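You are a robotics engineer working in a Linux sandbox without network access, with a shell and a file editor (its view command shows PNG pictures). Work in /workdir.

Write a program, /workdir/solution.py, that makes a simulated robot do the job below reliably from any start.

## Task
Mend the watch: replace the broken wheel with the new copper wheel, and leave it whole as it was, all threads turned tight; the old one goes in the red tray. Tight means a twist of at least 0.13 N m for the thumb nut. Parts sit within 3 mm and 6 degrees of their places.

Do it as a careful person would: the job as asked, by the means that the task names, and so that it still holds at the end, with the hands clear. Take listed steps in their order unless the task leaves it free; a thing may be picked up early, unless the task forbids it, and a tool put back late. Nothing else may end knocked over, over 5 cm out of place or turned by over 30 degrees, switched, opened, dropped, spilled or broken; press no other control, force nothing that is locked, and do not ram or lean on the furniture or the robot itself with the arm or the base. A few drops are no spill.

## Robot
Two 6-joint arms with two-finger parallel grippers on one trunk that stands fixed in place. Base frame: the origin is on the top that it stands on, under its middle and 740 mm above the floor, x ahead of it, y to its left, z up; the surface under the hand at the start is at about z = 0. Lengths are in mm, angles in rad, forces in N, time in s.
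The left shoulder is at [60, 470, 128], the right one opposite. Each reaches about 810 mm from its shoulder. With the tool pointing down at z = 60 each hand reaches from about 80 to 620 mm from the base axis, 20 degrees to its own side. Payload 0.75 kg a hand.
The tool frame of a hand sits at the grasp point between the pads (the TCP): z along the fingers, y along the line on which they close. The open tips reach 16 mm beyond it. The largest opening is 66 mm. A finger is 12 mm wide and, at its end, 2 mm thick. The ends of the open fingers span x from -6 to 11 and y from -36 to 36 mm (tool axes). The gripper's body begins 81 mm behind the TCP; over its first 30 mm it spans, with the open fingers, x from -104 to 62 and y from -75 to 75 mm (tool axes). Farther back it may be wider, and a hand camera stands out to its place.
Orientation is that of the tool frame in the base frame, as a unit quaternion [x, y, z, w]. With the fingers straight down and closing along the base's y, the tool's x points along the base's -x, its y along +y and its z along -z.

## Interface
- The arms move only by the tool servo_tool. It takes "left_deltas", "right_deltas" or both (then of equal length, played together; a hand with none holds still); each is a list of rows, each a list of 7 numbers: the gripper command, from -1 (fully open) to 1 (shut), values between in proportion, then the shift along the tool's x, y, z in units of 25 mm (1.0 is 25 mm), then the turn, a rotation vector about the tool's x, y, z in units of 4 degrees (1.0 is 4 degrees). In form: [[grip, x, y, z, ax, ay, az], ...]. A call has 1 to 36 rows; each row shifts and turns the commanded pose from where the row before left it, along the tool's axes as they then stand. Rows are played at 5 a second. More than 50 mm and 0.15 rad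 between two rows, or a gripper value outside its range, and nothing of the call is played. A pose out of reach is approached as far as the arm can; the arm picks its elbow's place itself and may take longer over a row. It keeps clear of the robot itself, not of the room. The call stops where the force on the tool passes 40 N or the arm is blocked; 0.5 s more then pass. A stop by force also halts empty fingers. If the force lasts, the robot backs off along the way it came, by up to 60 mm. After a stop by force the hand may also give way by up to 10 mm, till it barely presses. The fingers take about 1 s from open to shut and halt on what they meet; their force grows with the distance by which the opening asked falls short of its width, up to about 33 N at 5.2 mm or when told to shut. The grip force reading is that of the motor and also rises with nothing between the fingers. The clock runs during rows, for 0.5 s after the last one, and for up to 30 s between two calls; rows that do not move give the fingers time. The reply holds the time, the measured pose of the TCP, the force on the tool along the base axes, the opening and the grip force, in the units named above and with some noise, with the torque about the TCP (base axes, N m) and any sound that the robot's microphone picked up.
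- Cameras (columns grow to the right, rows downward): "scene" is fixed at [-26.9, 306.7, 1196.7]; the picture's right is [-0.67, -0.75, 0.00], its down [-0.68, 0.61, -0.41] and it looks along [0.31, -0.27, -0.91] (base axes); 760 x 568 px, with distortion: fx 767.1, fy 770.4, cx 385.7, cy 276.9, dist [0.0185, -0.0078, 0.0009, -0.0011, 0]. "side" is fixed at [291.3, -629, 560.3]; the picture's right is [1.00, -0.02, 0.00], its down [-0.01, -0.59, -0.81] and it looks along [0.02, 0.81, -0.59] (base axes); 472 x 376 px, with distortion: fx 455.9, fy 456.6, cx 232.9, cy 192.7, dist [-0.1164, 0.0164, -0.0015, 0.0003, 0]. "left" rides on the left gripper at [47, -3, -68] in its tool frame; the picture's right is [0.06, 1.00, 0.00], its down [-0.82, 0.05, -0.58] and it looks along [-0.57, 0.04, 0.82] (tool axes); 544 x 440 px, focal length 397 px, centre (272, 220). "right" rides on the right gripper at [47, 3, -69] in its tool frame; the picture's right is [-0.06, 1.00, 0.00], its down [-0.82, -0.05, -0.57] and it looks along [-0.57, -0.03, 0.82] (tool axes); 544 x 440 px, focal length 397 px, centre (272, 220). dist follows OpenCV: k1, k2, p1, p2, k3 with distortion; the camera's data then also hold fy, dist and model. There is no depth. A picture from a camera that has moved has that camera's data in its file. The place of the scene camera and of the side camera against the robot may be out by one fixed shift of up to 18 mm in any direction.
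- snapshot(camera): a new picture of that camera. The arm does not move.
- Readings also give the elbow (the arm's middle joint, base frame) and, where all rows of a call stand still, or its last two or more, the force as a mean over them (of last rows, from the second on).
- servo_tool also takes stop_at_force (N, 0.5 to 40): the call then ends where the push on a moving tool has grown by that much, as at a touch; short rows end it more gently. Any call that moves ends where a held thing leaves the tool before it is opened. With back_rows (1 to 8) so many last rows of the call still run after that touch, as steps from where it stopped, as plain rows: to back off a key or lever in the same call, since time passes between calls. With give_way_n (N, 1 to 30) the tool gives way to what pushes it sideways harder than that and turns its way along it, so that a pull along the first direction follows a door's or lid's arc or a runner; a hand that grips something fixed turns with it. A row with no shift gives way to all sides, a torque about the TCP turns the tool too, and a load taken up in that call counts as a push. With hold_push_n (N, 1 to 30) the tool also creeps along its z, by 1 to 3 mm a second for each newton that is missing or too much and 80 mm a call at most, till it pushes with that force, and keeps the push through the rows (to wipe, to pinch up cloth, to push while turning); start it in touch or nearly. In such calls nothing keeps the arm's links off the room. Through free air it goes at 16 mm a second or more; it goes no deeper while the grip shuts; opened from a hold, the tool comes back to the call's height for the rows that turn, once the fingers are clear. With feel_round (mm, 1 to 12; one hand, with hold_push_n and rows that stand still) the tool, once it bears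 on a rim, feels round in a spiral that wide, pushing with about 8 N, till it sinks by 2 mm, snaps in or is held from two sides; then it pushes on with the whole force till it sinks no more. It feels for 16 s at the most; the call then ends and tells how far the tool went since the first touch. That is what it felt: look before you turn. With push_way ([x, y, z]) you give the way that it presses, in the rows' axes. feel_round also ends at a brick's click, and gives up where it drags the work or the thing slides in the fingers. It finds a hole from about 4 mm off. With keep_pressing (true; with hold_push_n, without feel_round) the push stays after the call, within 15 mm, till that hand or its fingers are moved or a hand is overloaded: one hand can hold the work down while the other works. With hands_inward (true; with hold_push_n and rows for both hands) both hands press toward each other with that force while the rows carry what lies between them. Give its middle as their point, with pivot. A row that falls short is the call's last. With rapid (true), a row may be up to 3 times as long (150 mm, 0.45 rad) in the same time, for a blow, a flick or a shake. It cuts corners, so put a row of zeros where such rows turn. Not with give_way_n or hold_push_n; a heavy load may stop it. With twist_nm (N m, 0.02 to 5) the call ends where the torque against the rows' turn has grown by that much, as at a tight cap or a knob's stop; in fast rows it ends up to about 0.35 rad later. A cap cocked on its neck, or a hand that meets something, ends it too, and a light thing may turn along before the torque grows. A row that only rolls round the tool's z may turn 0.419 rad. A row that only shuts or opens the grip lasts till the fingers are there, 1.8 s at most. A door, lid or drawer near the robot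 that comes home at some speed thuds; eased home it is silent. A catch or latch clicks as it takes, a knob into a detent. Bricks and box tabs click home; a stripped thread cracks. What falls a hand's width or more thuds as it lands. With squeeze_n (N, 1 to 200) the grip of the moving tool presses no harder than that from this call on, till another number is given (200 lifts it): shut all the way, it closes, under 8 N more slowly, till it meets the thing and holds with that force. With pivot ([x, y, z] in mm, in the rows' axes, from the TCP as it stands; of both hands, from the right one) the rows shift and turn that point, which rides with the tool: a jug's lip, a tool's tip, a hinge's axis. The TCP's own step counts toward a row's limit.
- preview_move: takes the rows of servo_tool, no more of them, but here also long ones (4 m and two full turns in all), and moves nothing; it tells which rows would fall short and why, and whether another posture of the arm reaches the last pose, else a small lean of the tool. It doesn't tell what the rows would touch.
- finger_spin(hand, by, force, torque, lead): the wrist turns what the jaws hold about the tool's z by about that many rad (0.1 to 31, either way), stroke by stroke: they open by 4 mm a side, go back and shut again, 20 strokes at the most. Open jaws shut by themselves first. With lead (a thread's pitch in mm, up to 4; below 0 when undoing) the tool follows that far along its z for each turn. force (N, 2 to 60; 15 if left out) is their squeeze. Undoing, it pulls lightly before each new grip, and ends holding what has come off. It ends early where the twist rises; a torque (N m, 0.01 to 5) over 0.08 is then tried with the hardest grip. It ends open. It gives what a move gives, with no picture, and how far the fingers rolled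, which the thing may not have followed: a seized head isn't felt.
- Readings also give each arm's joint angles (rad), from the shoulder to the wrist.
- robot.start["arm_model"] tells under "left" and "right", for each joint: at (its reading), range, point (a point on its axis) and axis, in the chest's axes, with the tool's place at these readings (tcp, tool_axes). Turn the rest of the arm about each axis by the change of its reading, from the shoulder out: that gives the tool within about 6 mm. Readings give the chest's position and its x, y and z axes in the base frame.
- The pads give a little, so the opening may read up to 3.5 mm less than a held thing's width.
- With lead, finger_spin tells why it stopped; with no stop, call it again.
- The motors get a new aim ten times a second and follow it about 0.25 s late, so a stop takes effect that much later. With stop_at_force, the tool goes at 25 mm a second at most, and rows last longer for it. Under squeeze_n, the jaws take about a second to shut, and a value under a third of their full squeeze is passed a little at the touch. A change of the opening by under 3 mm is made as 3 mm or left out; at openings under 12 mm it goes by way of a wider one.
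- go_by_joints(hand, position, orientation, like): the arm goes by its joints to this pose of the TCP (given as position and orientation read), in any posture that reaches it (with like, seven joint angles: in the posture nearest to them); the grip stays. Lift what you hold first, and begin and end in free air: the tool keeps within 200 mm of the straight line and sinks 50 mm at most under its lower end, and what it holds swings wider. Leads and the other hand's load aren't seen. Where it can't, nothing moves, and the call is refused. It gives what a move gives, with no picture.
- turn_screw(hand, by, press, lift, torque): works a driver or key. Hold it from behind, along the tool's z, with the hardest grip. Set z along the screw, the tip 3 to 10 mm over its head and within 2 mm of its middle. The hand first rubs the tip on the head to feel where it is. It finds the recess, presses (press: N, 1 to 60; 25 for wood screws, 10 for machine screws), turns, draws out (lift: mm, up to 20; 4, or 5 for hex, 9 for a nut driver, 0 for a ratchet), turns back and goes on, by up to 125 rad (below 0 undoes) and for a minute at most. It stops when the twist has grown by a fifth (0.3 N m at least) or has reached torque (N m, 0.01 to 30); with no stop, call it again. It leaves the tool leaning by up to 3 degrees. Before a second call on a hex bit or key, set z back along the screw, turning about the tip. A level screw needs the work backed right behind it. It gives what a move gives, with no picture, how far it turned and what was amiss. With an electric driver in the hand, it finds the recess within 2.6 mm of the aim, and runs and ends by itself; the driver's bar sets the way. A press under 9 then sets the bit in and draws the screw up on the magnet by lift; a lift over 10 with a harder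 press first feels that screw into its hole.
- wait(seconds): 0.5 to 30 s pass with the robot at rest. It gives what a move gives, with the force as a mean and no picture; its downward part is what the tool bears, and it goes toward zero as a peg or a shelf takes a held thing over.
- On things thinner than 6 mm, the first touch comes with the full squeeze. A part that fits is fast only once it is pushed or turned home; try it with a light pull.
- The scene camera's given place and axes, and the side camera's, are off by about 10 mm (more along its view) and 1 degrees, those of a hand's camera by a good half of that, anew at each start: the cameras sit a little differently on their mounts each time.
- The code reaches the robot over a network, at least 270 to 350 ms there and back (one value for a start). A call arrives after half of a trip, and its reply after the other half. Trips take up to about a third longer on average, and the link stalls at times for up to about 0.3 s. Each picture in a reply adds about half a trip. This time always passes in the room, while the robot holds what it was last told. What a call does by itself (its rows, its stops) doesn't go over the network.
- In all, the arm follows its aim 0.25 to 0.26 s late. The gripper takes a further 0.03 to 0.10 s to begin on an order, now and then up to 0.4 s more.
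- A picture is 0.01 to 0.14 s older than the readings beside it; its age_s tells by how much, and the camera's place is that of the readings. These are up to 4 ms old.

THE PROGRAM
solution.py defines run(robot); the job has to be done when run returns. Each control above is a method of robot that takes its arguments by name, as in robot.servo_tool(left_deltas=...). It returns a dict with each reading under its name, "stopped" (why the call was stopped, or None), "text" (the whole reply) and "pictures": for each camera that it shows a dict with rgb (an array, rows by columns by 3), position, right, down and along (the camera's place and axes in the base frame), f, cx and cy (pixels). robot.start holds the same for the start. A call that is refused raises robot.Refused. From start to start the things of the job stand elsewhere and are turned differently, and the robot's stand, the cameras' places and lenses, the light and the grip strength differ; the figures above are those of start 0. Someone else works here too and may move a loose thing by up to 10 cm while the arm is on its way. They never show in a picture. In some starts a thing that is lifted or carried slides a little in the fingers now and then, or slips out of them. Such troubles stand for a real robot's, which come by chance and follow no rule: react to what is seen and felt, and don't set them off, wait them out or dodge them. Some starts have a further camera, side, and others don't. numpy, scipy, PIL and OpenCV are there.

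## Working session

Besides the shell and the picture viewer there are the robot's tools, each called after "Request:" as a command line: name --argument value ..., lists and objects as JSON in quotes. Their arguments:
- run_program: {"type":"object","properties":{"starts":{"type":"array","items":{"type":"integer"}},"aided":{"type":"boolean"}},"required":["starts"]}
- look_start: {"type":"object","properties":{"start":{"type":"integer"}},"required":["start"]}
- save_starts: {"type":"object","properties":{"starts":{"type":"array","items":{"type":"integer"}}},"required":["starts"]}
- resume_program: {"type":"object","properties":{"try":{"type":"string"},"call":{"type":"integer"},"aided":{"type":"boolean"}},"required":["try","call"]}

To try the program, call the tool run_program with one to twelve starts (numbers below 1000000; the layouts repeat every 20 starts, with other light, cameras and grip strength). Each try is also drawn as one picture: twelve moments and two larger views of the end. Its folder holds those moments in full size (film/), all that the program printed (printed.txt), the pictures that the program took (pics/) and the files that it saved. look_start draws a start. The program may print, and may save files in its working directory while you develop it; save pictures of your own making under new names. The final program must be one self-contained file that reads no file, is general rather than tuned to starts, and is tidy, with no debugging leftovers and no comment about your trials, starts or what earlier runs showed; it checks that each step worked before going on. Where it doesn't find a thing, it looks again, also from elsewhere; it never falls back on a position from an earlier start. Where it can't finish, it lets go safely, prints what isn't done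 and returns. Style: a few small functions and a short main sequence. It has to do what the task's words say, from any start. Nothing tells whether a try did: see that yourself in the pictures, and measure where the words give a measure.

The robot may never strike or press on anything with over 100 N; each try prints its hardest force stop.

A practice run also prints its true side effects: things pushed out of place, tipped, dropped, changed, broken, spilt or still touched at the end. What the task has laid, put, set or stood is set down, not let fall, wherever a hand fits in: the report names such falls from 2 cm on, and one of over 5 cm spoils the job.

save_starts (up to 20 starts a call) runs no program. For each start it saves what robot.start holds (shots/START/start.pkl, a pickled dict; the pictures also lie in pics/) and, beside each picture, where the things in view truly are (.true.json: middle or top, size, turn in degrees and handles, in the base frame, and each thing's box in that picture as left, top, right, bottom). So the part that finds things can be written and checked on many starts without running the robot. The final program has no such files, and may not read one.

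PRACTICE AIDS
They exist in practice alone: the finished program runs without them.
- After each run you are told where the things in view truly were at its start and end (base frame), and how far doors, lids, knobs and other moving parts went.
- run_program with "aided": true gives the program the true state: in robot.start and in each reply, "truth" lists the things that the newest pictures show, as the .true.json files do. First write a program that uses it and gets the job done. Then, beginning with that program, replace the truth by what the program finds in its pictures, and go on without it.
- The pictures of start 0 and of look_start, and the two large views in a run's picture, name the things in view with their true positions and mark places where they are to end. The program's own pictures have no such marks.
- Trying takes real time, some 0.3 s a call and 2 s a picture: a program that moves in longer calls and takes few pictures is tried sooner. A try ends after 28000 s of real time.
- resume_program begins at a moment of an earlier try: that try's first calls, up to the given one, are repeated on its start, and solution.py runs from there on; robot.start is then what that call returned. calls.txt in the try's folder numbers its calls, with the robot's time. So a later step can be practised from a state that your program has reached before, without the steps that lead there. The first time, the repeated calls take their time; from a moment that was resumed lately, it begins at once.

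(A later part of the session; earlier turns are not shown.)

View /workdir/v/b.png

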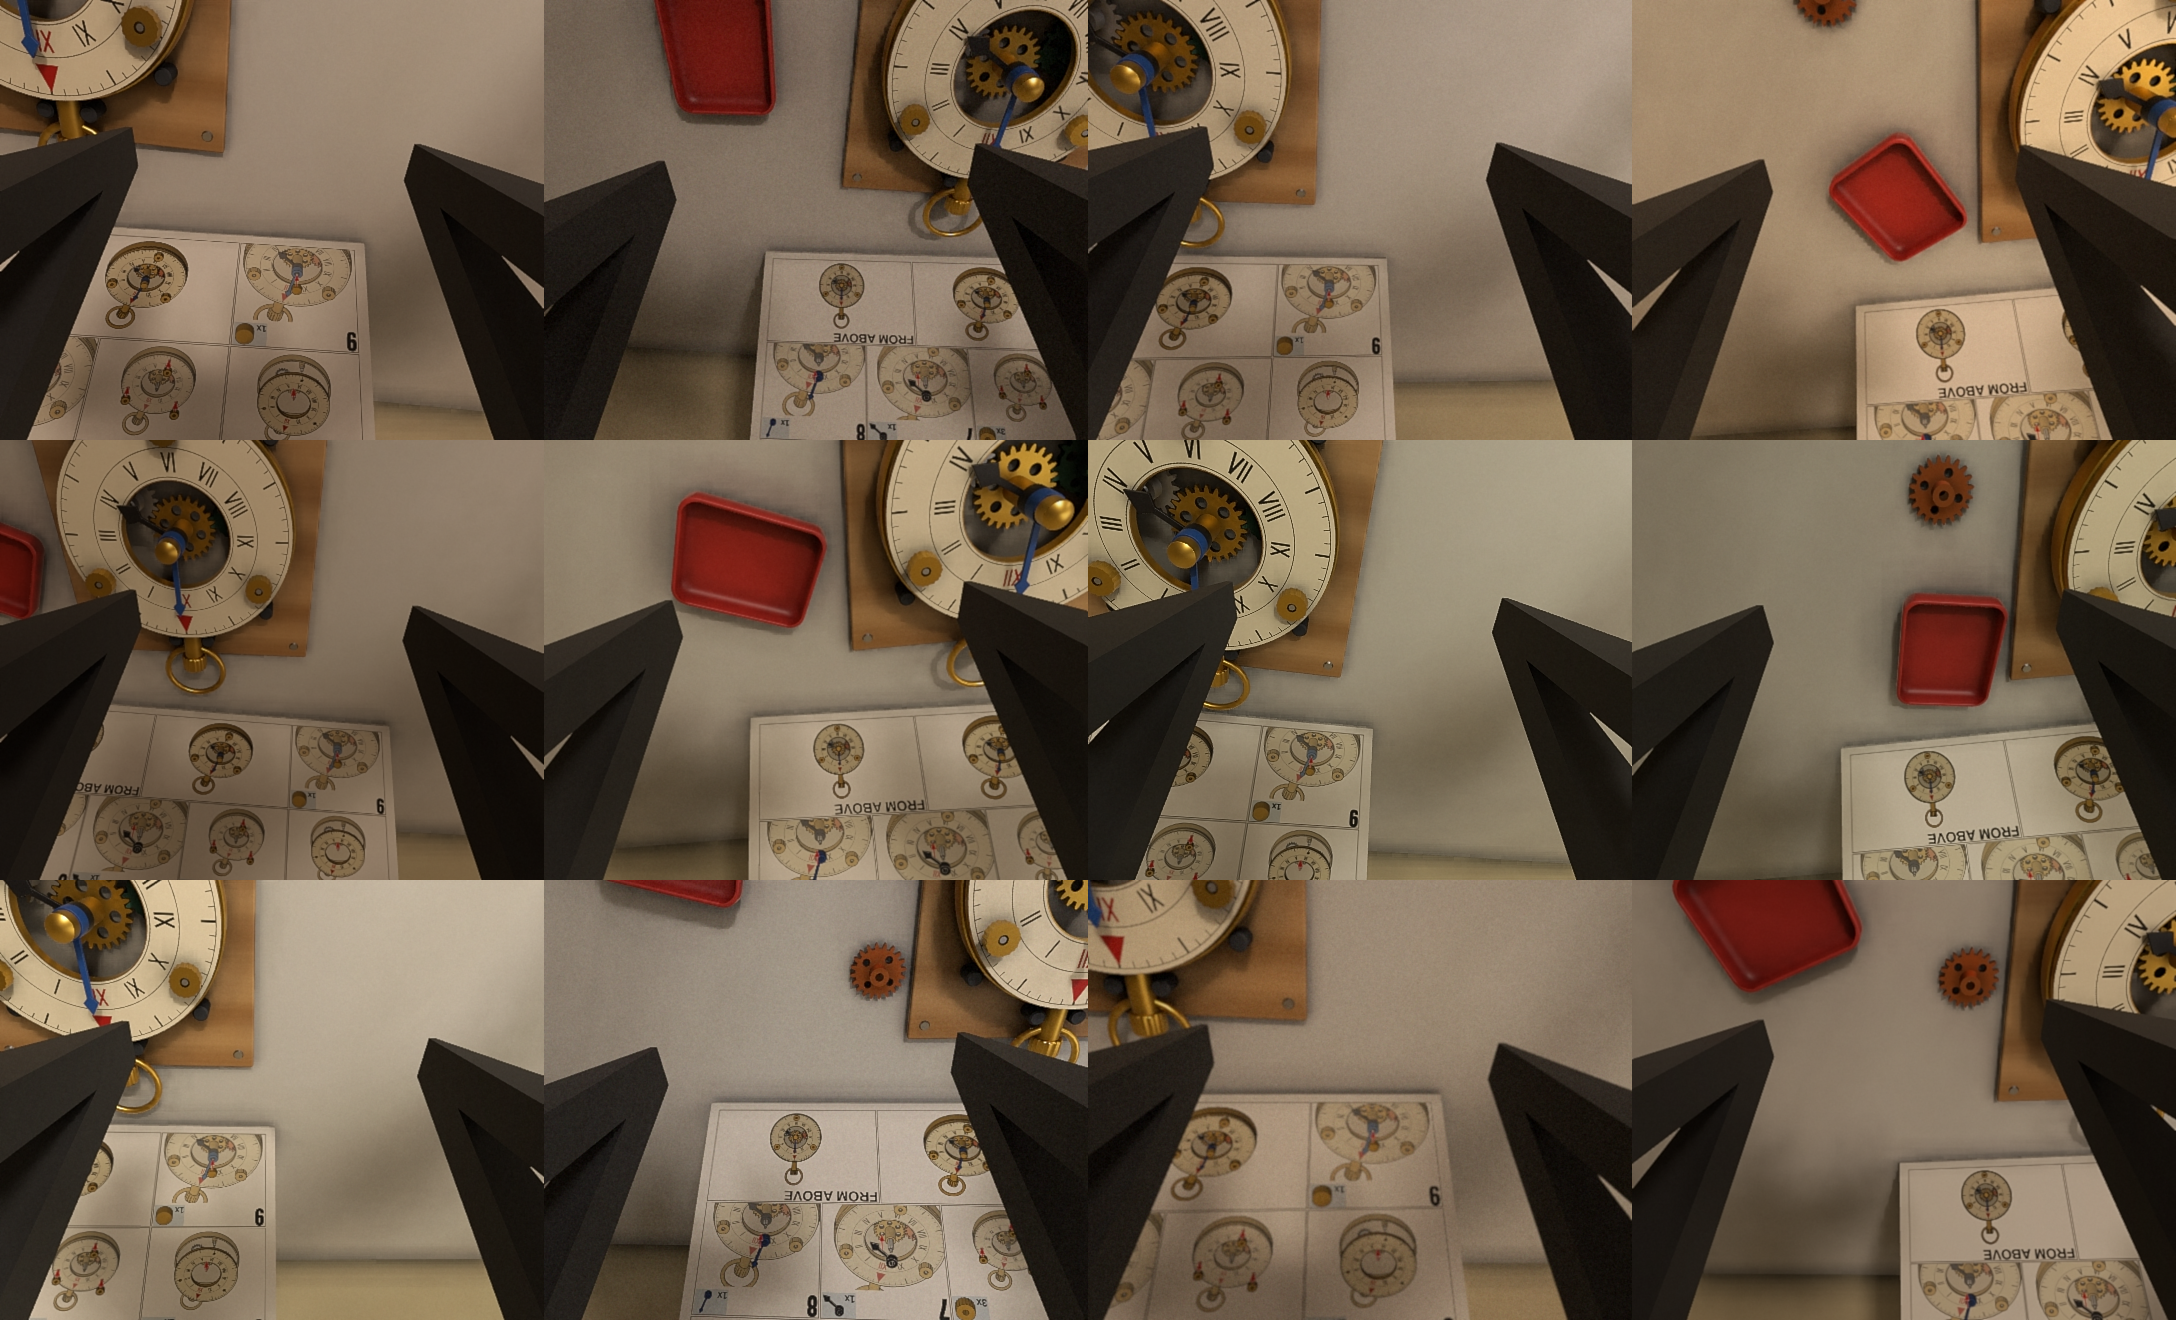

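```bash
mkdir -p /workdir/dev; cd /workdir; cat > dev/base0.py <<'EOF'
import numpy as np, cv2, pickle, time
from scipy.spatial.transform import Rotation as Rot
LOG=[]
def T(R,p):
    M=np.eye(4); M[:3,:3]=R; M[:3,3]=p; return M
DOWN=np.diag([-1.,1,-1])
def down(yaw=0,tilt=0):
    return Rot.from_euler('z',yaw,degrees=True).as_matrix()@DOWN@Rot.from_euler('y',tilt,degrees=True).as_matrix()
class Arm:
    def __init__(s,robot,side):
        s.robot=robot; s.side=side; s.r=robot.start; s.cmd=s.pose(); s.g=-1.
    def pose(s):
        return T(Rot.from_quat(s.r[s.side+'_orientation']).as_matrix(),s.r[s.side+'_position'])
    def call(s,name,tag='',**kw):
        s.r=getattr(s.robot,name)(**kw)
        LOG.append(dict(name=name,tag=tag,kw=kw,r=s.r,cmd=s.cmd.copy(),side=s.side,g=s.g))
        return s.r
    def rows(s,goal,step=20,rstep=6,still=1):
        D=np.linalg.inv(s.cmd)@goal
        rv=Rot.from_matrix(D[:3,:3]).as_rotvec()
        n=int(max(1,np.ceil(np.linalg.norm(D[:3,3])/step),np.ceil(np.degrees(np.linalg.norm(rv))/rstep)))
        out=[]
        for i in range(n):
            d=Rot.from_rotvec(-rv*i/n).apply(D[:3,3]/n)
            out.append([s.g,*(d/25),*(np.degrees(rv)/n/4)])
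        return [[float(x) for x in r] for r in out]+[[s.g,0,0,0,0,0,0]]*still
    def go(s,p,R,step=20,rstep=6,still=1,tag='',**kw):
        goal=T(R,p); rows=s.rows(goal,step,rstep,still); s.cmd=goal
        for i in range(0,len(rows),36):
            s.call('servo_tool',tag,**{s.side+'_deltas':rows[i:i+36]},**kw)
        s.rep(tag)
    def rep(s,tag=''):
        P=s.pose(); e=P[:3,3]-s.cmd[:3,3]; er=np.degrees(Rot.from_matrix(P[:3,:3]@s.cmd[:3,:3].T).as_rotvec())
        print(len(LOG),tag,s.side[0],'t',s.r['time'],'p',P[:3,3].round(1),'err',e.round(1),er.round(1),'F',s.r[s.side+'_contact_force'],'T',s.r[s.side+'_wrist_torque'],'o',s.r[s.side+'_opening'],s.r[s.side+'_gripper_force'],s.r['stopped'] or '',list(s.r.get('pictures',{})))
    def grip(s,g,n=3,**kw):
        s.g=g; s.call('servo_tool','grip',**{s.side+'_deltas':[[g,0,0,0,0,0,0]]*n},**kw); s.rep('grip')
    def snap(s,tag='',cam=None):
        r=s.call('snapshot',tag,camera=cam or s.side); return r['pictures'][cam or s.side]
def save(robot):
    pickle.dump(dict(start=robot.start,log=LOG),open('log.pkl','wb'))
EOF
cat > dev/e1.py <<'EOF'
def run(robot):
    try: main(robot)
    finally: save(robot)
def main(robot):
    L=Arm(robot,'left'); R=Arm(robot,'right')
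    tr={t['name']:t for t in robot.start['truth']}
    c=np.array(tr['dial ring']['centre']); c[2]=0
    L.go([300,330,230],down()); print(L.r['text'])
    R.go(c+[-20,0,200],down()); R.snap('a'); print(R.r['text'])
    R.go(c+[-20,0,140],down()); R.snap('a')
    R.go(c+[0,0,100],down()); R.snap('a')
    for g in (-0.5,0,0.5,1,-1):
        R.grip(g); R.snap('g')
    for i in range(4):
        R.go(R.cmd[:3,3]+[1,0,0],down(),tag='x+1')
    for i in range(6):
        R.go(R.cmd[:3,3]+[-1,0,0],down(),tag='x-1')
    for i in range(4):
        R.go(R.cmd[:3,3]+[0,1,0],down(),tag='y+1')
    for i in range(6):
        R.go(R.cmd[:3,3]+[0,-1,0],down(),tag='y-1')
    for i in range(8):
        R.go(R.cmd[:3,3]+[0,0,1.5],down(),tag='z+1.5')
    for i in range(8):
        R.go(R.cmd[:3,3]+[0,0,-1.5],down(),tag='z-1.5')
    R.go(c+[0,0,130],down(60)); R.snap('a')
    R.go(c+[0,0,130],down(120)); R.snap('a')
    R.go(c+[0,0,130],down(0))
    R.go(c+[0,0,130],down(-60)); R.snap('a')
    R.go(c+[0,0,130],down(0))
    R.go(c+[20,0,130],down(0,30)); R.snap('a')
    R.go(c+[20,0,130],down(0,0))
    for y in (-80,80):
        R.go([470,c[1]+y,260],down(0,-15)); R.snap('leaf')
        R.go([440,c[1]+y,160],down(0,-15)); R.snap('leaf')
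    R.go([300,-200,230],down())
    R.snap('scene','scene')
EOF
cat dev/base0.py dev/e1.py > solution.py
```

```text
(no output)
```

Request:
run_program --starts '[0]' --aided true

```text
start 0: the program ran to its end; ended at 109 s after 74 calls; force stops 0; side effects: none; picture: runs/002_start0/film.png
truly, at the start (base frame, mm): brass centre wheel middle [318.0, 60.0, 27.0], turned -90.0 degrees; copper wheel middle [145.0, -134.0, 9.0], turned -156.0 degrees; small steel wheel middle [298.0, 25.0, 21.0], turned 71.0 degrees; dial ring middle [318.0, 60.0, 36.0], turned -90.0 degrees; short hour hand middle [309.0, 44.0, 46.0], turned 150.0 degrees; long minute hand middle [343.0, 60.0, 56.0], turned -90.0 degrees; thumb nut middle [354.0, -2.0, 45.0], turned -90.0 degrees; thumb nut middle [354.0, 122.0, 45.0], turned -90.0 degrees; thumb nut middle [246.0, 60.0, 45.0], turned -90.0 degrees; centre cap middle [318.0, 60.0, 68.0], turned -90.0 degrees; broken wheel middle [307.0, 103.0, 21.0], turned -66.0 degrees; watch scrap top [321.0, -151.0, 4.0], turned 2.0 degrees; watch case middle [358.0, 60.0, 38.0], turned -90.0 degrees; red tray middle [321.0, -151.0, 10.0], turned 2.0 degrees; leaflet middle [621.0, 91.0, 133.0], turned -87.0 degrees; green plug middle [407.0, 518.0, 6.0], turned -90.0 degrees
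truly, at the end (base frame, mm): brass centre wheel middle [318.0, 60.0, 27.0], turned -90.0 degrees; copper wheel middle [145.0, -134.0, 9.0], turned -156.0 degrees; small steel wheel middle [298.0, 25.0, 21.0], turned 71.0 degrees; dial ring middle [318.0, 60.0, 36.0], turned -90.0 degrees; short hour hand middle [309.0, 44.0, 46.0], turned 150.0 degrees; long minute hand middle [343.0, 60.0, 56.0], turned -90.0 degrees; thumb nut middle [354.0, -2.0, 45.0], turned -90.0 degrees; thumb nut middle [354.0, 122.0, 45.0], turned -90.0 degrees; thumb nut middle [246.0, 60.0, 45.0], turned -90.0 degrees; centre cap middle [318.0, 60.0, 68.0], turned -90.0 degrees; broken wheel middle [307.0, 103.0, 21.0], turned -66.0 degrees; watch scrap top [321.0, -151.0, 4.0], turned 2.0 degrees; red tray middle [321.0, -151.0, 10.0], turned 2.0 degrees; green lead middle [286.0, 540.0, 2.0]; green plug middle [407.0, 518.0, 6.0], turned -90.0 degrees; green plug middle [407.0, 562.0, 6.0], turned -90.0 degrees
4, 1.8] T [-0.1, 0.06, 0.0] o 65.5 0.1  []
48 z-1.5 r t 61.4 p [307.    0.8 128.9] err [ -9.  -57.2  21.4] [-1.1  0.6  0.1] F [7.0, 12.0, 2.6] T [-0.16, 0.11, -0.01] o 65.5 0.0  []
49 z-1.5 r t 62.7 p [307.3   1.1 128.5] err [ -8.7 -56.9  22.5] [-1.   0.5  0.1] F [5.4, 10.7, 1.9] T [-0.17, 0.12, -0.01] o 65.5 0.0  []
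50 z-1.5 r t 64.0 p [307.5   1.4 128.5] err [ -8.5 -56.6  24. ] [-1.   0.5  0.1] F [4.3, 9.1, 1.5] T [-0.18, 0.11, 0.01] o 65.5 0.0  []
51 z-1.5 r t 65.2 p [307.4   1.1 126.2] err [ -8.6 -56.9  23.2] [-1.   0.5  0.1] F [5.3, 11.0, 1.4] T [-0.17, 0.1, -0.01] o 65.5 0.1  []
52 z-1.5 r t 66.5 p [307.6   0.9 124.8] err [ -8.4 -57.1  23.3] [-1.   0.5  0.1] F [6.2, 10.7, 3.3] T [-0.16, 0.13, 0.02] o 65.5 0.1  []
53 z-1.5 r t 67.8 p [307.2   1.1 123.2] err [ -8.8 -56.9  23.2] [-1.   0.5  0.1] F [5.7, 10.7, 2.4] T [-0.16, 0.11, 0.03] o 65.5 0.0  []
54  r t 70.9 p [308.4   1.4 158.7] err [ -9.6 -58.6  28.7] [-0.2  0.  -0.2] F [-6.4, -12.4, -4.5] T [0.11, -0.12, -0.01] o 65.5 0.0  []
56  r t 74.8 p [309.1   1.9 159.7] err [ -8.9 -58.1  29.7] [-0.5  0.1 -0.4] F [-6.7, -12.4, -3.5] T [0.21, -0.05, 0.01] o 65.5 0.1  []
58  r t 80.4 p [309.2   2.6 154.3] err [ -8.8 -57.4  24.3] [-0.8  0.5  0.3] F [-2.1, -4.5, -3.5] T [0.14, -0.13, 0.02] o 65.5 0.1  []
59  r t 83.5 p [309.2   2.9 150.8] err [ -8.8 -57.1  20.8] [-0.8  0.6  0.4] F [7.9, 12.9, 3.9] T [-0.17, 0.09, -0.04] o 65.5 0.0  []
61  r t 87.1 p [309.8   3.  157.1] err [ -8.2 -57.   27.1] [-0.5  0.3 -0.5] F [-0.5, -1.2, 1.0] T [-0.18, 0.08, -0.05] o 65.5 0.1  []
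62  r t 88.6 p [317.5   1.4 159.5] err [-20.5 -58.6  29.5] [ -0.1 -16.3   0.3] F [-2.1, -4.4, 0.5] T [0.07, -0.12, -0.06] o 65.5 0.0  []
64  r t 91.2 p [318.1   2.4 147.1] err [-19.9 -57.6  17.1] [ -1.4 -15.6   0.3] F [6.1, 14.6, 1.2] T [-0.12, 0.13, 0.0] o 65.5 0.0  []
65  r t 94.5 p [407.2 -75.1 317.7] err [-62.8 -55.1  57.7] [ -0.3 -15.6   0.3] F [-3.1, -4.2, -2.2] T [0.08, 0.03, 0.06] o 65.5 0.1  []
67  r t 97.4 p [406.9 -76.4 205.1] err [-33.1 -56.4  45.1] [ -0.8 -15.2   0.2] F [7.8, 9.9, 2.5] T [-0.12, 0.15, -0.06] o 65.5 0.0  []
69  r t 100.2 p [408.3  -9.2 264.2] err [ -61.7 -149.2    4.2] [  0.1 -16.    0. ] F [-3.1, -4.5, 0.2] T [0.15, -0.07, 0.12] o 65.5 0.1  []
71  r t 103.0 p [409.8  -6.9 145.8] err [ -30.2 -146.9  -14.2] [ -1.1 -15.3   0.1] F [7.1, 13.3, 1.6] T [-0.1, 0.19, -0.09] o 65.5 0.1  []
73  r t 108.3 p [ 252.4 -346.   186.1] err [ -47.6 -146.   -43.9] [  0.3 -16.6   0.1] F [3.9, 4.1, 1.8] T [0.12, -0.15, 0.06] o 65.5 0.0  []
```

```bash
cd /workdir; ls runs/002_start0 runs/002_start0/pics | head -40; cut -c1-200 runs/002_start0/printed.txt | head -90
```

```text
runs/002_start0:
calls.txt
film
film.png
log.pkl
pics
printed.txt
solution.py

runs/002_start0/pics:
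000_left.json
000_left.png
000_right.json
000_right.png
000_scene.json
000_scene.png
000_side.json
000_side.png
003_right.json
003_right.png
006_right.json
006_right.png
008_right.json
008_right.png
010_right.json
010_right.png
013_right.json
013_right.png
015_right.json
015_right.png
017_right.json
017_right.png
020_right.json
020_right.png
067_right.json
067_right.png
070_right.json
070_right.png
074_right.json
074_right.png
1  l t 2.5 p [302.7 330.9 229.5] err [ 2.7  0.9 -0.5] [-0.1  0.   0.2] F [6.0, -3.7, 2.6] T [-0.04, -0.19, 0.05] o 66.0 0.0  []
time: 2.5
left_position: [302.7, 330.9, 229.5]
left_orientation: [-0.002, 1.0, -0.001, 0.0]
left_contact_force: [6.0, -3.7, 2.6]
left_wrist_torque: [-0.04, -0.19, 0.05]
left_opening: 66.0
left_gripper_force: 0.0
left_joint angles: [0.518, -0.262, 0.0, 1.847, 0.002, 1.559, 0.52]
left_elbow: [42.9, 479.9, 433.1]
right_position: [278.2, -74.2, 266.3]
right_orientation: [-0.003, 1.0, -0.008, -0.004]
right_contact_force: [-2.0, -5.0, -3.6]
right_wrist_torque: [0.18, -0.03, -0.01]
right_opening: 66.0
right_gripper_force: 0.0
right_joint angles: [1.066, 0.382, 0.0, 0.913, 0.002, 1.866, 1.059]
right_elbow: [141.0, -324.0, 384.0]
left joints allow a turn about the tool's z of: [3.491, -2.443]
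chest position: [0.1, 0.2, 127.9]
chest axes: [[1.0, 0.0, 0.0], [0.0, 1.0, 0.0], [0.0, 0.0, 1.0]]
2  r t 4.5 p [290.4   1.1 227.8] err [ -7.6 -58.9  27.8] [-0.5  0.2  0.5] F [-0.4, -1.5, 0.3] T [-0.09, 0.13, 0.05] o 66.0 0.1  []
taken
4  r t 6.8 p [289.4   2.3 158.3] err [ -8.6 -57.7  18.3] [-1.5  0.7  0.3] F [8.3, 16.9, 3.0] T [-0.12, 0.13, 0.03] o 66.0 0.1  []
6  r t 8.9 p [308.3   1.3 133.9] err [ -9.7 -58.7  33.9] [ 0.1 -0.1  0.2] F [0.7, 0.9, 3.0] T [-0.16, 0.12, -0.02] o 66.0 0.0  []
8 grip r t 11.2 p [307.6   1.5 133. ] err [-10.4 -58.5  33. ] [0.2 0.2 0.2] F [0.3, -0.4, 2.6] T [-0.12, 0.0, -0.03] o 50.0 0.0  []
10 grip r t 13.7 p [307.9   1.4 131.2] err [-10.1 -58.6  31.2] [0.1 0.1 0.1] F [1.6, 3.6, 3.3] T [-0.15, 0.14, 0.0] o 33.0 0.0  []
12 grip r t 16.0 p [308.2   1.2 130.8] err [ -9.8 -58.8  30.8] [0.  0.1 0.1] F [-1.6, -2.3, 0.9] T [0.01, 0.08, -0.01] o 16.0 0.1  []
14 grip r t 18.2 p [308.2   0.6 129.4] err [ -9.8 -59.4  29.4] [-0.2  0.1  0.1] F [-2.0, -3.5, -0.2] T [0.01, 0.06, 0.01] o 0.0 26.0  []
16 grip r t 21.0 p [ 3.077e+02 -1.000e-01  1.293e+02] err [-10.3 -60.1  29.3] [-0.5  0.3  0.1] F [-5.2, -8.7, -2.8] T [0.15, -0.01, 0.0] o 65.5 0.0  []
18 x+1 r t 22.9 p [308.6   1.8 129.2] err [-10.4 -58.2  29.2] [-0.3  0.2  0.1] F [-6.4, -11.8, -2.5] T [0.16, -0.04, -0.02] o 65.5 0.0  []
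19 x+1 r t 24.1 p [310.7   1.8 129.4] err [ -9.3 -58.2  29.4] [-0.3  0.2  0.1] F [-6.5, -11.6, -3.2] T [0.18, -0.06, -0.01] o 65.5 0.2  []
20 x+1 r t 25.4 p [310.8   1.8 129.4] err [-10.2 -58.2  29.4] [-0.3  0.2  0.1] F [-6.8, -10.7, -3.2] T [0.18, -0.05, -0.04] o 65.5 0.0  []
21 x+1 r t 26.7 p [311.1   1.6 130.1] err [-10.9 -58.4  30.1] [-0.3  0.2  0.1] F [-6.8, -11.5, -3.0] T [0.2, -0.07, -0.03] o 65.5 0.0  []
22 x-1 r t 28.0 p [311.3   1.8 130. ] err [ -9.7 -58.2  30. ] [-0.3  0.2  0.1] F [-6.1, -11.4, -3.2] T [0.19, -0.04, 0.0] o 65.5 0.0  []
23 x-1 r t 29.3 p [311.4   1.9 130. ] err [ -8.6 -58.1  30. ] [-0.3  0.2  0.1] F [-3.7, -5.3, -0.1] T [0.05, 0.01, 0.01] o 65.5 0.1  []
24 x-1 r t 30.6 p [311.4   1.9 130. ] err [ -7.6 -58.1  30. ] [-0.3  0.2  0.1] F [-4.5, -8.4, -1.7] T [0.11, -0.03, 0.04] o 65.5 0.1  []
25 x-1 r t 31.8 p [311.    2.1 129.9] err [ -7.  -57.9  29.9] [-0.3  0.2  0.1] F [1.1, -0.4, 1.8] T [-0.09, 0.12, 0.05] o 65.5 0.0  []
26 x-1 r t 33.1 p [310.3   1.9 128. ] err [ -6.7 -58.1  28. ] [-0.5  0.3  0.1] F [3.0, 6.3, 3.5] T [-0.14, 0.11, 0.05] o 65.5 0.1  []
27 x-1 r t 34.4 p [309.6   2.  126.2] err [ -6.4 -58.   26.2] [-0.7  0.5  0.1] F [5.0, 6.9, 2.0] T [-0.13, 0.1, 0.07] o 65.5 0.0  []
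28 y+1 r t 35.6 p [309.4   2.2 126.1] err [ -6.6 -58.8  26.1] [-0.6  0.3  0.1] F [2.5, 6.3, 2.1] T [-0.17, 0.11, 0.02] o 65.5 0.0  []
29 y+1 r t 36.9 p [308.5   2.7 127.6] err [ -7.5 -59.3  27.6] [-0.6  0.3  0.2] F [-4.9, -10.1, -3.0] T [0.19, -0.05, 0.01] o 65.5 0.2  []
30 y+1 r t 38.2 p [308.5   4.  129.9] err [ -7.5 -59.   29.9] [-0.3  0.2  0.2] F [-5.8, -11.9, -2.4] T [0.18, -0.06, 0.02] o 65.5 0.1  []
31 y+1 r t 39.5 p [308.9   5.1 130.1] err [ -7.1 -58.9  30.1] [-0.3  0.2  0.2] F [-6.3, -12.0, -3.2] T [0.23, -0.07, 0.0] o 65.5 0.0  []
32 y-1 r t 40.8 p [308.8   5.3 129.4] err [ -7.2 -57.7  29.4] [-0.3  0.2  0.2] F [2.6, 3.4, 2.9] T [-0.12, 0.12, 0.0] o 65.5 0.0  []
33 y-1 r t 42.1 p [308.4   4.4 125.9] err [ -7.6 -57.6  25.9] [-0.6  0.3  0.2] F [4.9, 6.1, 2.6] T [-0.18, 0.14, 0.0] o 65.5 0.0  []
34 y-1 r t 43.3 p [308.4   4.3 125.8] err [ -7.6 -56.7  25.8] [-0.7  0.3  0.2] F [3.5, 6.5, 1.9] T [-0.05, 0.09, 0.04] o 65.5 0.1  []
35 y-1 r t 44.6 p [307.9   2.9 123.6] err [ -8.1 -57.1  23.6] [-1.   0.5  0.2] F [4.9, 10.6, 1.7] T [-0.17, 0.13, 0.02] o 65.5 0.0  []
36 y-1 r t 45.9 p [307.7   2.5 123.1] err [ -8.3 -56.5  23.1] [-1.1  0.6  0.2] F [6.3, 11.9, 2.3] T [-0.11, 0.09, -0.04] o 65.5 0.1  []
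37 y-1 r t 47.2 p [307.4   1.9 121.6] err [ -8.6 -56.1  21.6] [-1.1  0.6  0.2] F [6.7, 13.7, 2.3] T [-0.12, 0.11, 0.0] o 65.5 0.2  []
38 z+1.5 r t 48.5 p [307.2   1.5 121.2] err [ -8.8 -56.5  19.7] [-1.3  0.7  0.1] F [7.0, 12.1, 0.9] T [0.01, -0.01, 0.0] o 65.5 0.0  []
39 z+1.5 r t 49.7 p [307.2   1.4 121.5] err [ -8.8 -56.6  18.5] [-1.3  0.7  0.1] F [4.5, 9.9, 0.1] T [0.15, -0.07, 0.01] o 65.5 0.0  []
40 z+1.5 r t 51.0 p [306.8   1.  121.8] err [ -9.2 -57.   17.3] [-1.4  0.7  0.1] F [3.5, 5.0, -1.7] T [0.2, -0.03, 0.0] o 65.5 0.1  []
41 z+1.5 r t 52.3 p [3.063e+02 3.000e-01 1.225e+02] err [ -9.7 -57.7  16.5] [-1.6  0.8  0.1] F [-0.1, 0.7, -4.2] T [0.18, -0.09, 0.02] o 65.5 0.1  []
42 z+1.5 r t 53.6 p [3.067e+02 3.000e-01 1.245e+02] err [ -9.3 -57.7  17. ] [-1.5  0.8  0.1] F [0.0, -0.5, -3.3] T [0.21, -0.05, 0.02] o 65.5 0.1  []
43 z+1.5 r t 54.9 p [3.067e+02 3.000e-01 1.250e+02] err [ -9.3 -57.7  16. ] [-1.5  0.8  0.1] F [2.6, 4.4, -2.4] T [0.16, -0.1, -0.01] o 65.5 0.1  []
44 z+1.5 r t 56.1 p [3.068e+02 3.000e-01 1.291e+02] err [ -9.2 -57.7  18.6] [-1.4  0.7  0.1] F [1.0, 1.7, -2.6] T [0.11, -0.04, -0.01] o 65.5 0.1  []
45 z+1.5 r t 57.5 p [ 3.063e+02 -2.000e-01  1.298e+02] err [ -9.7 -58.2  17.8] [-1.5  0.8  0.1] F [-0.4, -0.1, -3.0] T [0.19, -0.06, -0.01] o 65.5 0.0  []
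46 z-1.5 r t 58.7 p [306.9   0.9 131. ] err [ -9.1 -57.1  20.5] [-1.1  0.6  0.1] F [6.4, 12.4, 2.4] T [-0.17, 0.1, 0.0] o 65.5 0.0  []
47 z-1.5 r t 60.1 p [306.8   0.5 129.3] err [ -9.2 -57.5  20.3] [-1.3  0.7  0.1] F [6.2, 10.4, 1.8] T [-0.1, 0.06, 0.0] o 65.5 0.1  []
48 z-1.5 r t 61.4 p [307.    0.8 128.9] err [ -9.  -57.2  21.4] [-1.1  0.6  0.1] F [7.0, 12.0, 2.6] T [-0.16, 0.11, -0.01] o 65.5 0.0  []
49 z-1.5 r t 62.7 p [307.3   1.1 128.5] err [ -8.7 -56.9  22.5] [-1.   0.5  0.1] F [5.4, 10.7, 1.9] T [-0.17, 0.12, -0.01] o 65.5 0.0  []
50 z-1.5 r t 64.0 p [307.5   1.4 128.5] err [ -8.5 -56.6  24. ] [-1.   0.5  0.1] F [4.3, 9.1, 1.5] T [-0.18, 0.11, 0.01] o 65.5 0.0  []
51 z-1.5 r t 65.2 p [307.4   1.1 126.2] err [ -8.6 -56.9  23.2] [-1.   0.5  0.1] F [5.3, 11.0, 1.4] T [-0.17, 0.1, -0.01] o 65.5 0.1  []
52 z-1.5 r t 66.5 p [307.6   0.9 124.8] err [ -8.4 -57.1  23.3] [-1.   0.5  0.1] F [6.2, 10.7, 3.3] T [-0.16, 0.13, 0.02] o 65.5 0.1  []
53 z-1.5 r t 67.8 p [307.2   1.1 123.2] err [ -8.8 -56.9  23.2] [-1.   0.5  0.1] F [5.7, 10.7, 2.4] T [-0.16, 0.11, 0.03] o 65.5 0.0  []
54  r t 70.9 p [308.4   1.4 158.7] err [ -9.6 -58.6  28.7] [-0.2  0.  -0.2] F [-6.4, -12.4, -4.5] T [0.11, -0.12, -0.01] o 65.5 0.0  []
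56  r t 74.8 p [309.1   1.9 159.7] err [ -8.9 -58.1  29.7] [-0.5  0.1 -0.4] F [-6.7, -12.4, -3.5] T [0.21, -0.05, 0.01] o 65.5 0.1  []
58  r t 80.4 p [309.2   2.6 154.3] err [ -8.8 -57.4  24.3] [-0.8  0.5  0.3] F [-2.1, -4.5, -3.5] T [0.14, -0.13, 0.02] o 65.5 0.1  []
59  r t 83.5 p [309.2   2.9 150.8] err [ -8.8 -57.1  20.8] [-0.8  0.6  0.4] F [7.9, 12.9, 3.9] T [-0.17, 0.09, -0.04] o 65.5 0.0  []
61  r t 87.1 p [309.8   3.  157.1] err [ -8.2 -57.   27.1] [-0.5  0.3 -0.5] F [-0.5, -1.2, 1.0] T [-0.18, 0.08, -0.05] o 65.5 0.1  []
62  r t 88.6 p [317.5   1.4 159.5] err [-20.5 -58.6  29.5] [ -0.1 -16.3   0.3] F [-2.1, -4.4, 0.5] T [0.07, -0.12, -0.06] o 65.5 0.0  []
64  r t 91.2 p [318.1   2.4 147.1] err [-19.9 -57.6  17.1] [ -1.4 -15.6   0.3] F [6.1, 14.6, 1.2] T [-0.12, 0.13, 0.0] o 65.5 0.0  []
65  r t 94.5 p [407.2 -75.1 317.7] err [-62.8 -55.1  57.7] [ -0.3 -15.6   0.3] F [-3.1, -4.2, -2.2] T [0.08, 0.03, 0.06] o 65.5 0.1  []
67  r t 97.4 p [406.9 -76.4 205.1] err [-33.1 -56.4  45.1] [ -0.8 -15.2   0.2] F [7.8, 9.9, 2.5] T [-0.12, 0.15, -0.06] o 65.5 0.0  []
69  r t 100.2 p [408.3  -9.2 264.2] err [ -61.7 -149.2    4.2] [  0.1 -16.    0. ] F [-3.1, -4.5, 0.2] T [0.15, -0.07, 0.12] o 65.5 0.1  []
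71  r t 103.0 p [409.8  -6.9 145.8] err [ -30.2 -146.9  -14.2] [ -1.1 -15.3   0.1] F [7.1, 13.3, 1.6] T [-0.1, 0.19, -0.09] o 65.5 0.1  []
73  r t 108.3 p [ 252.4 -346.   186.1] err [ -47.6 -146.   -43.9] [  0.3 -16.6   0.1] F [3.9, 4.1, 1.8] T [0.12, -0.15, 0.06] o 65.5 0.0  []
```

View /workdir/runs/002_start0/film.png

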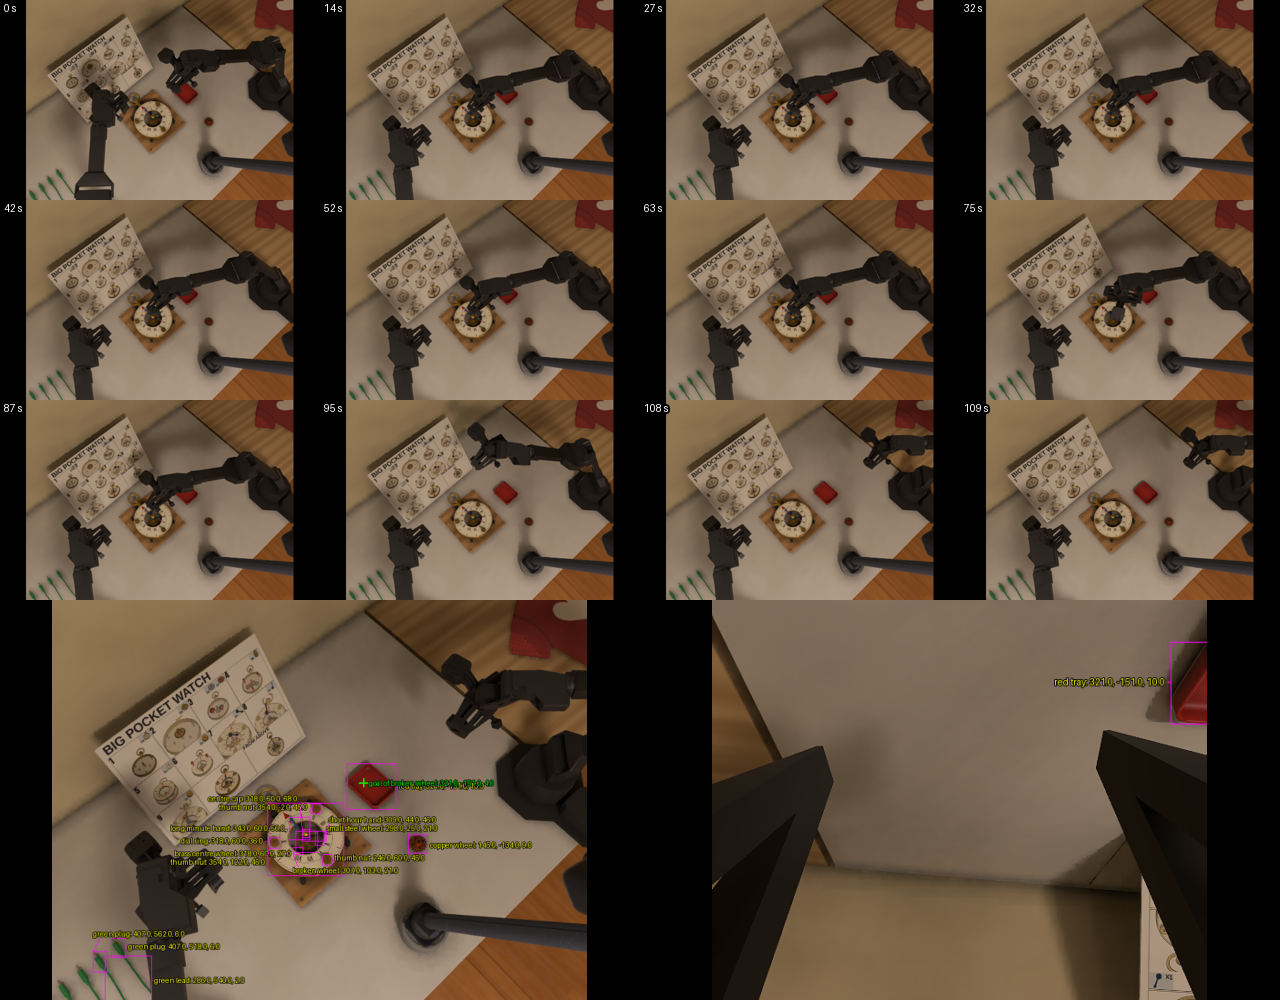

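```bash
cd /workdir; python3 -c "
import pickle
d=pickle.load(open('runs/002_start0/log.pkl','rb'))
for i in (1,2,3,61,64):
    e=d['log'][i]; print(i,e['name'],list(e['r'].keys())); print('\n'.join(l for l in e['r']['text'].split('\n') if not l.startswith(('left_','chest'))))
"; head -20 runs/002_start0/calls.txt | cut -c1-200; ls runs/002_start0/film
```

```text
1 servo_tool ['stopped', 'text', 'time', 'left_position', 'left_orientation', 'left_contact_force', 'left_wrist_torque', 'left_opening', 'left_gripper_force', 'left_joint angles', 'left_elbow', 'right_position', 'right_orientation', 'right_contact_force', 'right_wrist_torque', 'right_opening', 'right_gripper_force', 'right_joint angles', 'right_elbow', 'right hand out of reach, approached as far as the arm can', "right joints allow a turn about the tool's z of", 'chest position', 'chest axes', 'truth', 'pictures']
time: 4.5
right_position: [290.4, 1.1, 227.8]
right_orientation: [-0.004, 1.0, -0.004, -0.002]
right_contact_force: [-0.4, -1.5, 0.3]
right_wrist_torque: [-0.09, 0.13, 0.05]
right_opening: 66.0
right_gripper_force: 0.1
right_joint angles: [1.117, 0.845, 0.0, 0.22, 0.0, 2.086, 1.108]
right_elbow: [176.0, -233.0, 282.9]
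right hand out of reach, approached as far as the arm can: row 5 (row 5: the arm is stretched; short by 8.0 mm and 0.0 rad)
right joints allow a turn about the tool's z of: [1.92, -4.014]
2 snapshot ['stopped', 'text', 'taken', 'truth', 'pictures']
taken
3 servo_tool ['stopped', 'text', 'time', 'left_position', 'left_orientation', 'left_contact_force', 'left_wrist_torque', 'left_opening', 'left_gripper_force', 'left_joint angles', 'left_elbow', 'right_position', 'right_orientation', 'right_contact_force', 'right_wrist_torque', 'right_opening', 'right_gripper_force', 'right_joint angles', 'right_elbow', "right joints allow a turn about the tool's z of", 'chest position', 'chest axes', 'truth', 'pictures']
time: 6.8
right_position: [289.4, 2.3, 158.3]
right_orientation: [-0.003, 1.0, -0.013, -0.006]
right_contact_force: [8.3, 16.9, 3.0]
right_wrist_torque: [-0.12, 0.13, 0.03]
right_opening: 66.0
right_gripper_force: 0.1
right_joint angles: [1.119, 0.667, 0.0, 0.801, 0.0, 1.703, 1.114]
right_elbow: [160.9, -260.9, 327.0]
right joints allow a turn about the tool's z of: [1.92, -4.189]
61 servo_tool ['stopped', 'text', 'time', 'left_position', 'left_orientation', 'left_contact_force', 'left_wrist_torque', 'left_opening', 'left_gripper_force', 'left_joint angles', 'left_elbow', 'right_position', 'right_orientation', 'right_contact_force', 'right_wrist_torque', 'right_opening', 'right_gripper_force', 'right_joint angles', 'right_elbow', 'right hand out of reach, approached as far as the arm can', "right joints allow a turn about the tool's z of", 'chest position', 'chest axes', 'truth', 'pictures']
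time: 88.6
right_position: [317.5, 1.4, 159.5]
right_orientation: [-0.002, 0.993, -0.001, -0.119]
right_contact_force: [-2.1, -4.4, 0.5]
right_wrist_torque: [0.07, -0.12, -0.06]
right_opening: 65.5
right_gripper_force: 0.0
right_joint angles: [0.997, 0.962, 0.0, 0.26, 0.225, 2.044, 1.084]
right_elbow: [212.0, -235.0, 250.9]
right hand out of reach, approached as far as the arm can: row 3 (row 3: the arm is stretched; short by 4.0 mm and 0.087 rad)
right joints allow a turn about the tool's z of: [1.92, -4.014]
64 servo_tool ['stopped', 'text', 'time', 'left_position', 'left_orientation', 'left_contact_force', 'left_wrist_torque', 'left_opening', 'left_gripper_force', 'left_joint angles', 'left_elbow', 'right_position', 'right_orientation', 'right_contact_force', 'right_wrist_torque', 'right_opening', 'right_gripper_force', 'right_joint angles', 'right_elbow', "right joints allow a turn about the tool's z of", 'chest position', 'chest axes', 'truth', 'pictures']
time: 94.5
right_position: [407.2, -75.1, 317.7]
right_orientation: [-0.003, 0.965, -0.002, 0.264]
right_contact_force: [-3.1, -4.2, -2.2]
right_wrist_torque: [0.08, 0.03, 0.06]
right_opening: 65.5
right_gripper_force: 0.1
right_joint angles: [1.014, 0.482, 0.0, 0.665, -0.45, 1.681, 0.883]
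right_elbow: [161.1, -307.0, 366.1]
right joints allow a turn about the tool's z of: [2.094, -3.84]
1 2.5 s servo_tool
2 4.5 s servo_tool
3 4.9 s snapshot
4 6.8 s servo_tool
5 7.1 s snapshot
6 8.9 s servo_tool
7 9.4 s snapshot
8 11.2 s servo_tool
9 11.7 s snapshot
10 13.7 s servo_tool
11 14.1 s snapshot
12 16.0 s servo_tool
13 16.3 s snapshot
14 18.2 s servo_tool
15 18.5 s snapshot
16 21.0 s servo_tool
17 21.3 s snapshot
18 22.9 s servo_tool
19 24.1 s servo_tool
20 25.4 s servo_tool
00_0s.png
01_14s.png
02_27s.png
03_32s.png
04_42s.png
05_52s.png
06_63s.png
07_75s.png
08_87s.png
09_95s.png
10_108s.png
11_109s.png
```

```bash
cd /workdir; cat > dev/sheet.py <<'EOF'
import pickle,sys,numpy as np,cv2
def pics(run):
    d=pickle.load(open(f'{run}/log.pkl','rb'))
    out=[]
    for i,e in enumerate(d['log']):
        for c,p in e['r'].get('pictures',{}).items():
            im=p['rgb']
            if isinstance(im,bytes): im=cv2.imdecode(np.frombuffer(im,np.uint8),1)
            out.append((i,e.get('tag',''),c,im))
    return out
def sheet(items,name,cols=3,scale=1.0):
    w,h=int(544*scale),int(440*scale)
    rows=(len(items)+cols-1)//cols
    W=np.zeros((rows*h,cols*w,3),np.uint8)
    for k,(i,tag,c,im) in enumerate(items):
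        im=cv2.resize(im,(w,h),interpolation=cv2.INTER_AREA if scale<1 else cv2.INTER_CUBIC).copy()
        cv2.putText(im,f'{i} {tag}',(4,h-8),0,0.55,(0,255,0),1,cv2.LINE_AA)
        W[k//cols*h:k//cols*h+h,k%cols*w:k%cols*w+w]=im
    cv2.imwrite(name,W[...,::-1])
if __name__=='__main__':
    P=pics(sys.argv[1])
    print(' '.join(f'{i}:{t}' for i,t,c,_ in P)) if len(sys.argv)<3 else None
    if len(sys.argv)>2:
        sel=sys.argv[2]
        if ':' in sel:
            a,b=map(int,sel.split(':')); P=[p for p in P if a<=p[0]<=b]
        elif sel!='all':
            s=list(map(int,sel.split(','))); P=[p for p in P if p[0] in s]
        sheet(P,'v/s.png',int(sys.argv[3]) if len(sys.argv)>3 else 3,float(sys.argv[4]) if len(sys.argv)>4 else 1)
EOF
python3 dev/sheet.py runs/002_start0 2:68 4 0.8
python3 -c "
import pickle,numpy as np
d=pickle.load(open('shots/0/start.pkl','rb'))
for s in ('left','right'):
    m=d['arm_model'][s]; P=np.array(m['point']+[m['tcp']]); print(np.linalg.norm(np.diff(P,axis=0),axis=1), np.linalg.norm(P[5]-P[3]),np.linalg.norm(P[7]-P[5]))
"
```

```text
[ 48.           0.         305.90673415 200.02007399 100.00469989
 104.71284544  95.01063098] 300.02474897914675 199.72345881242893
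[ 48.           0.         305.90295847 199.96382173 100.0428908
 104.7151374   95.01315698] 300.0066832588901 199.72826540076895
```

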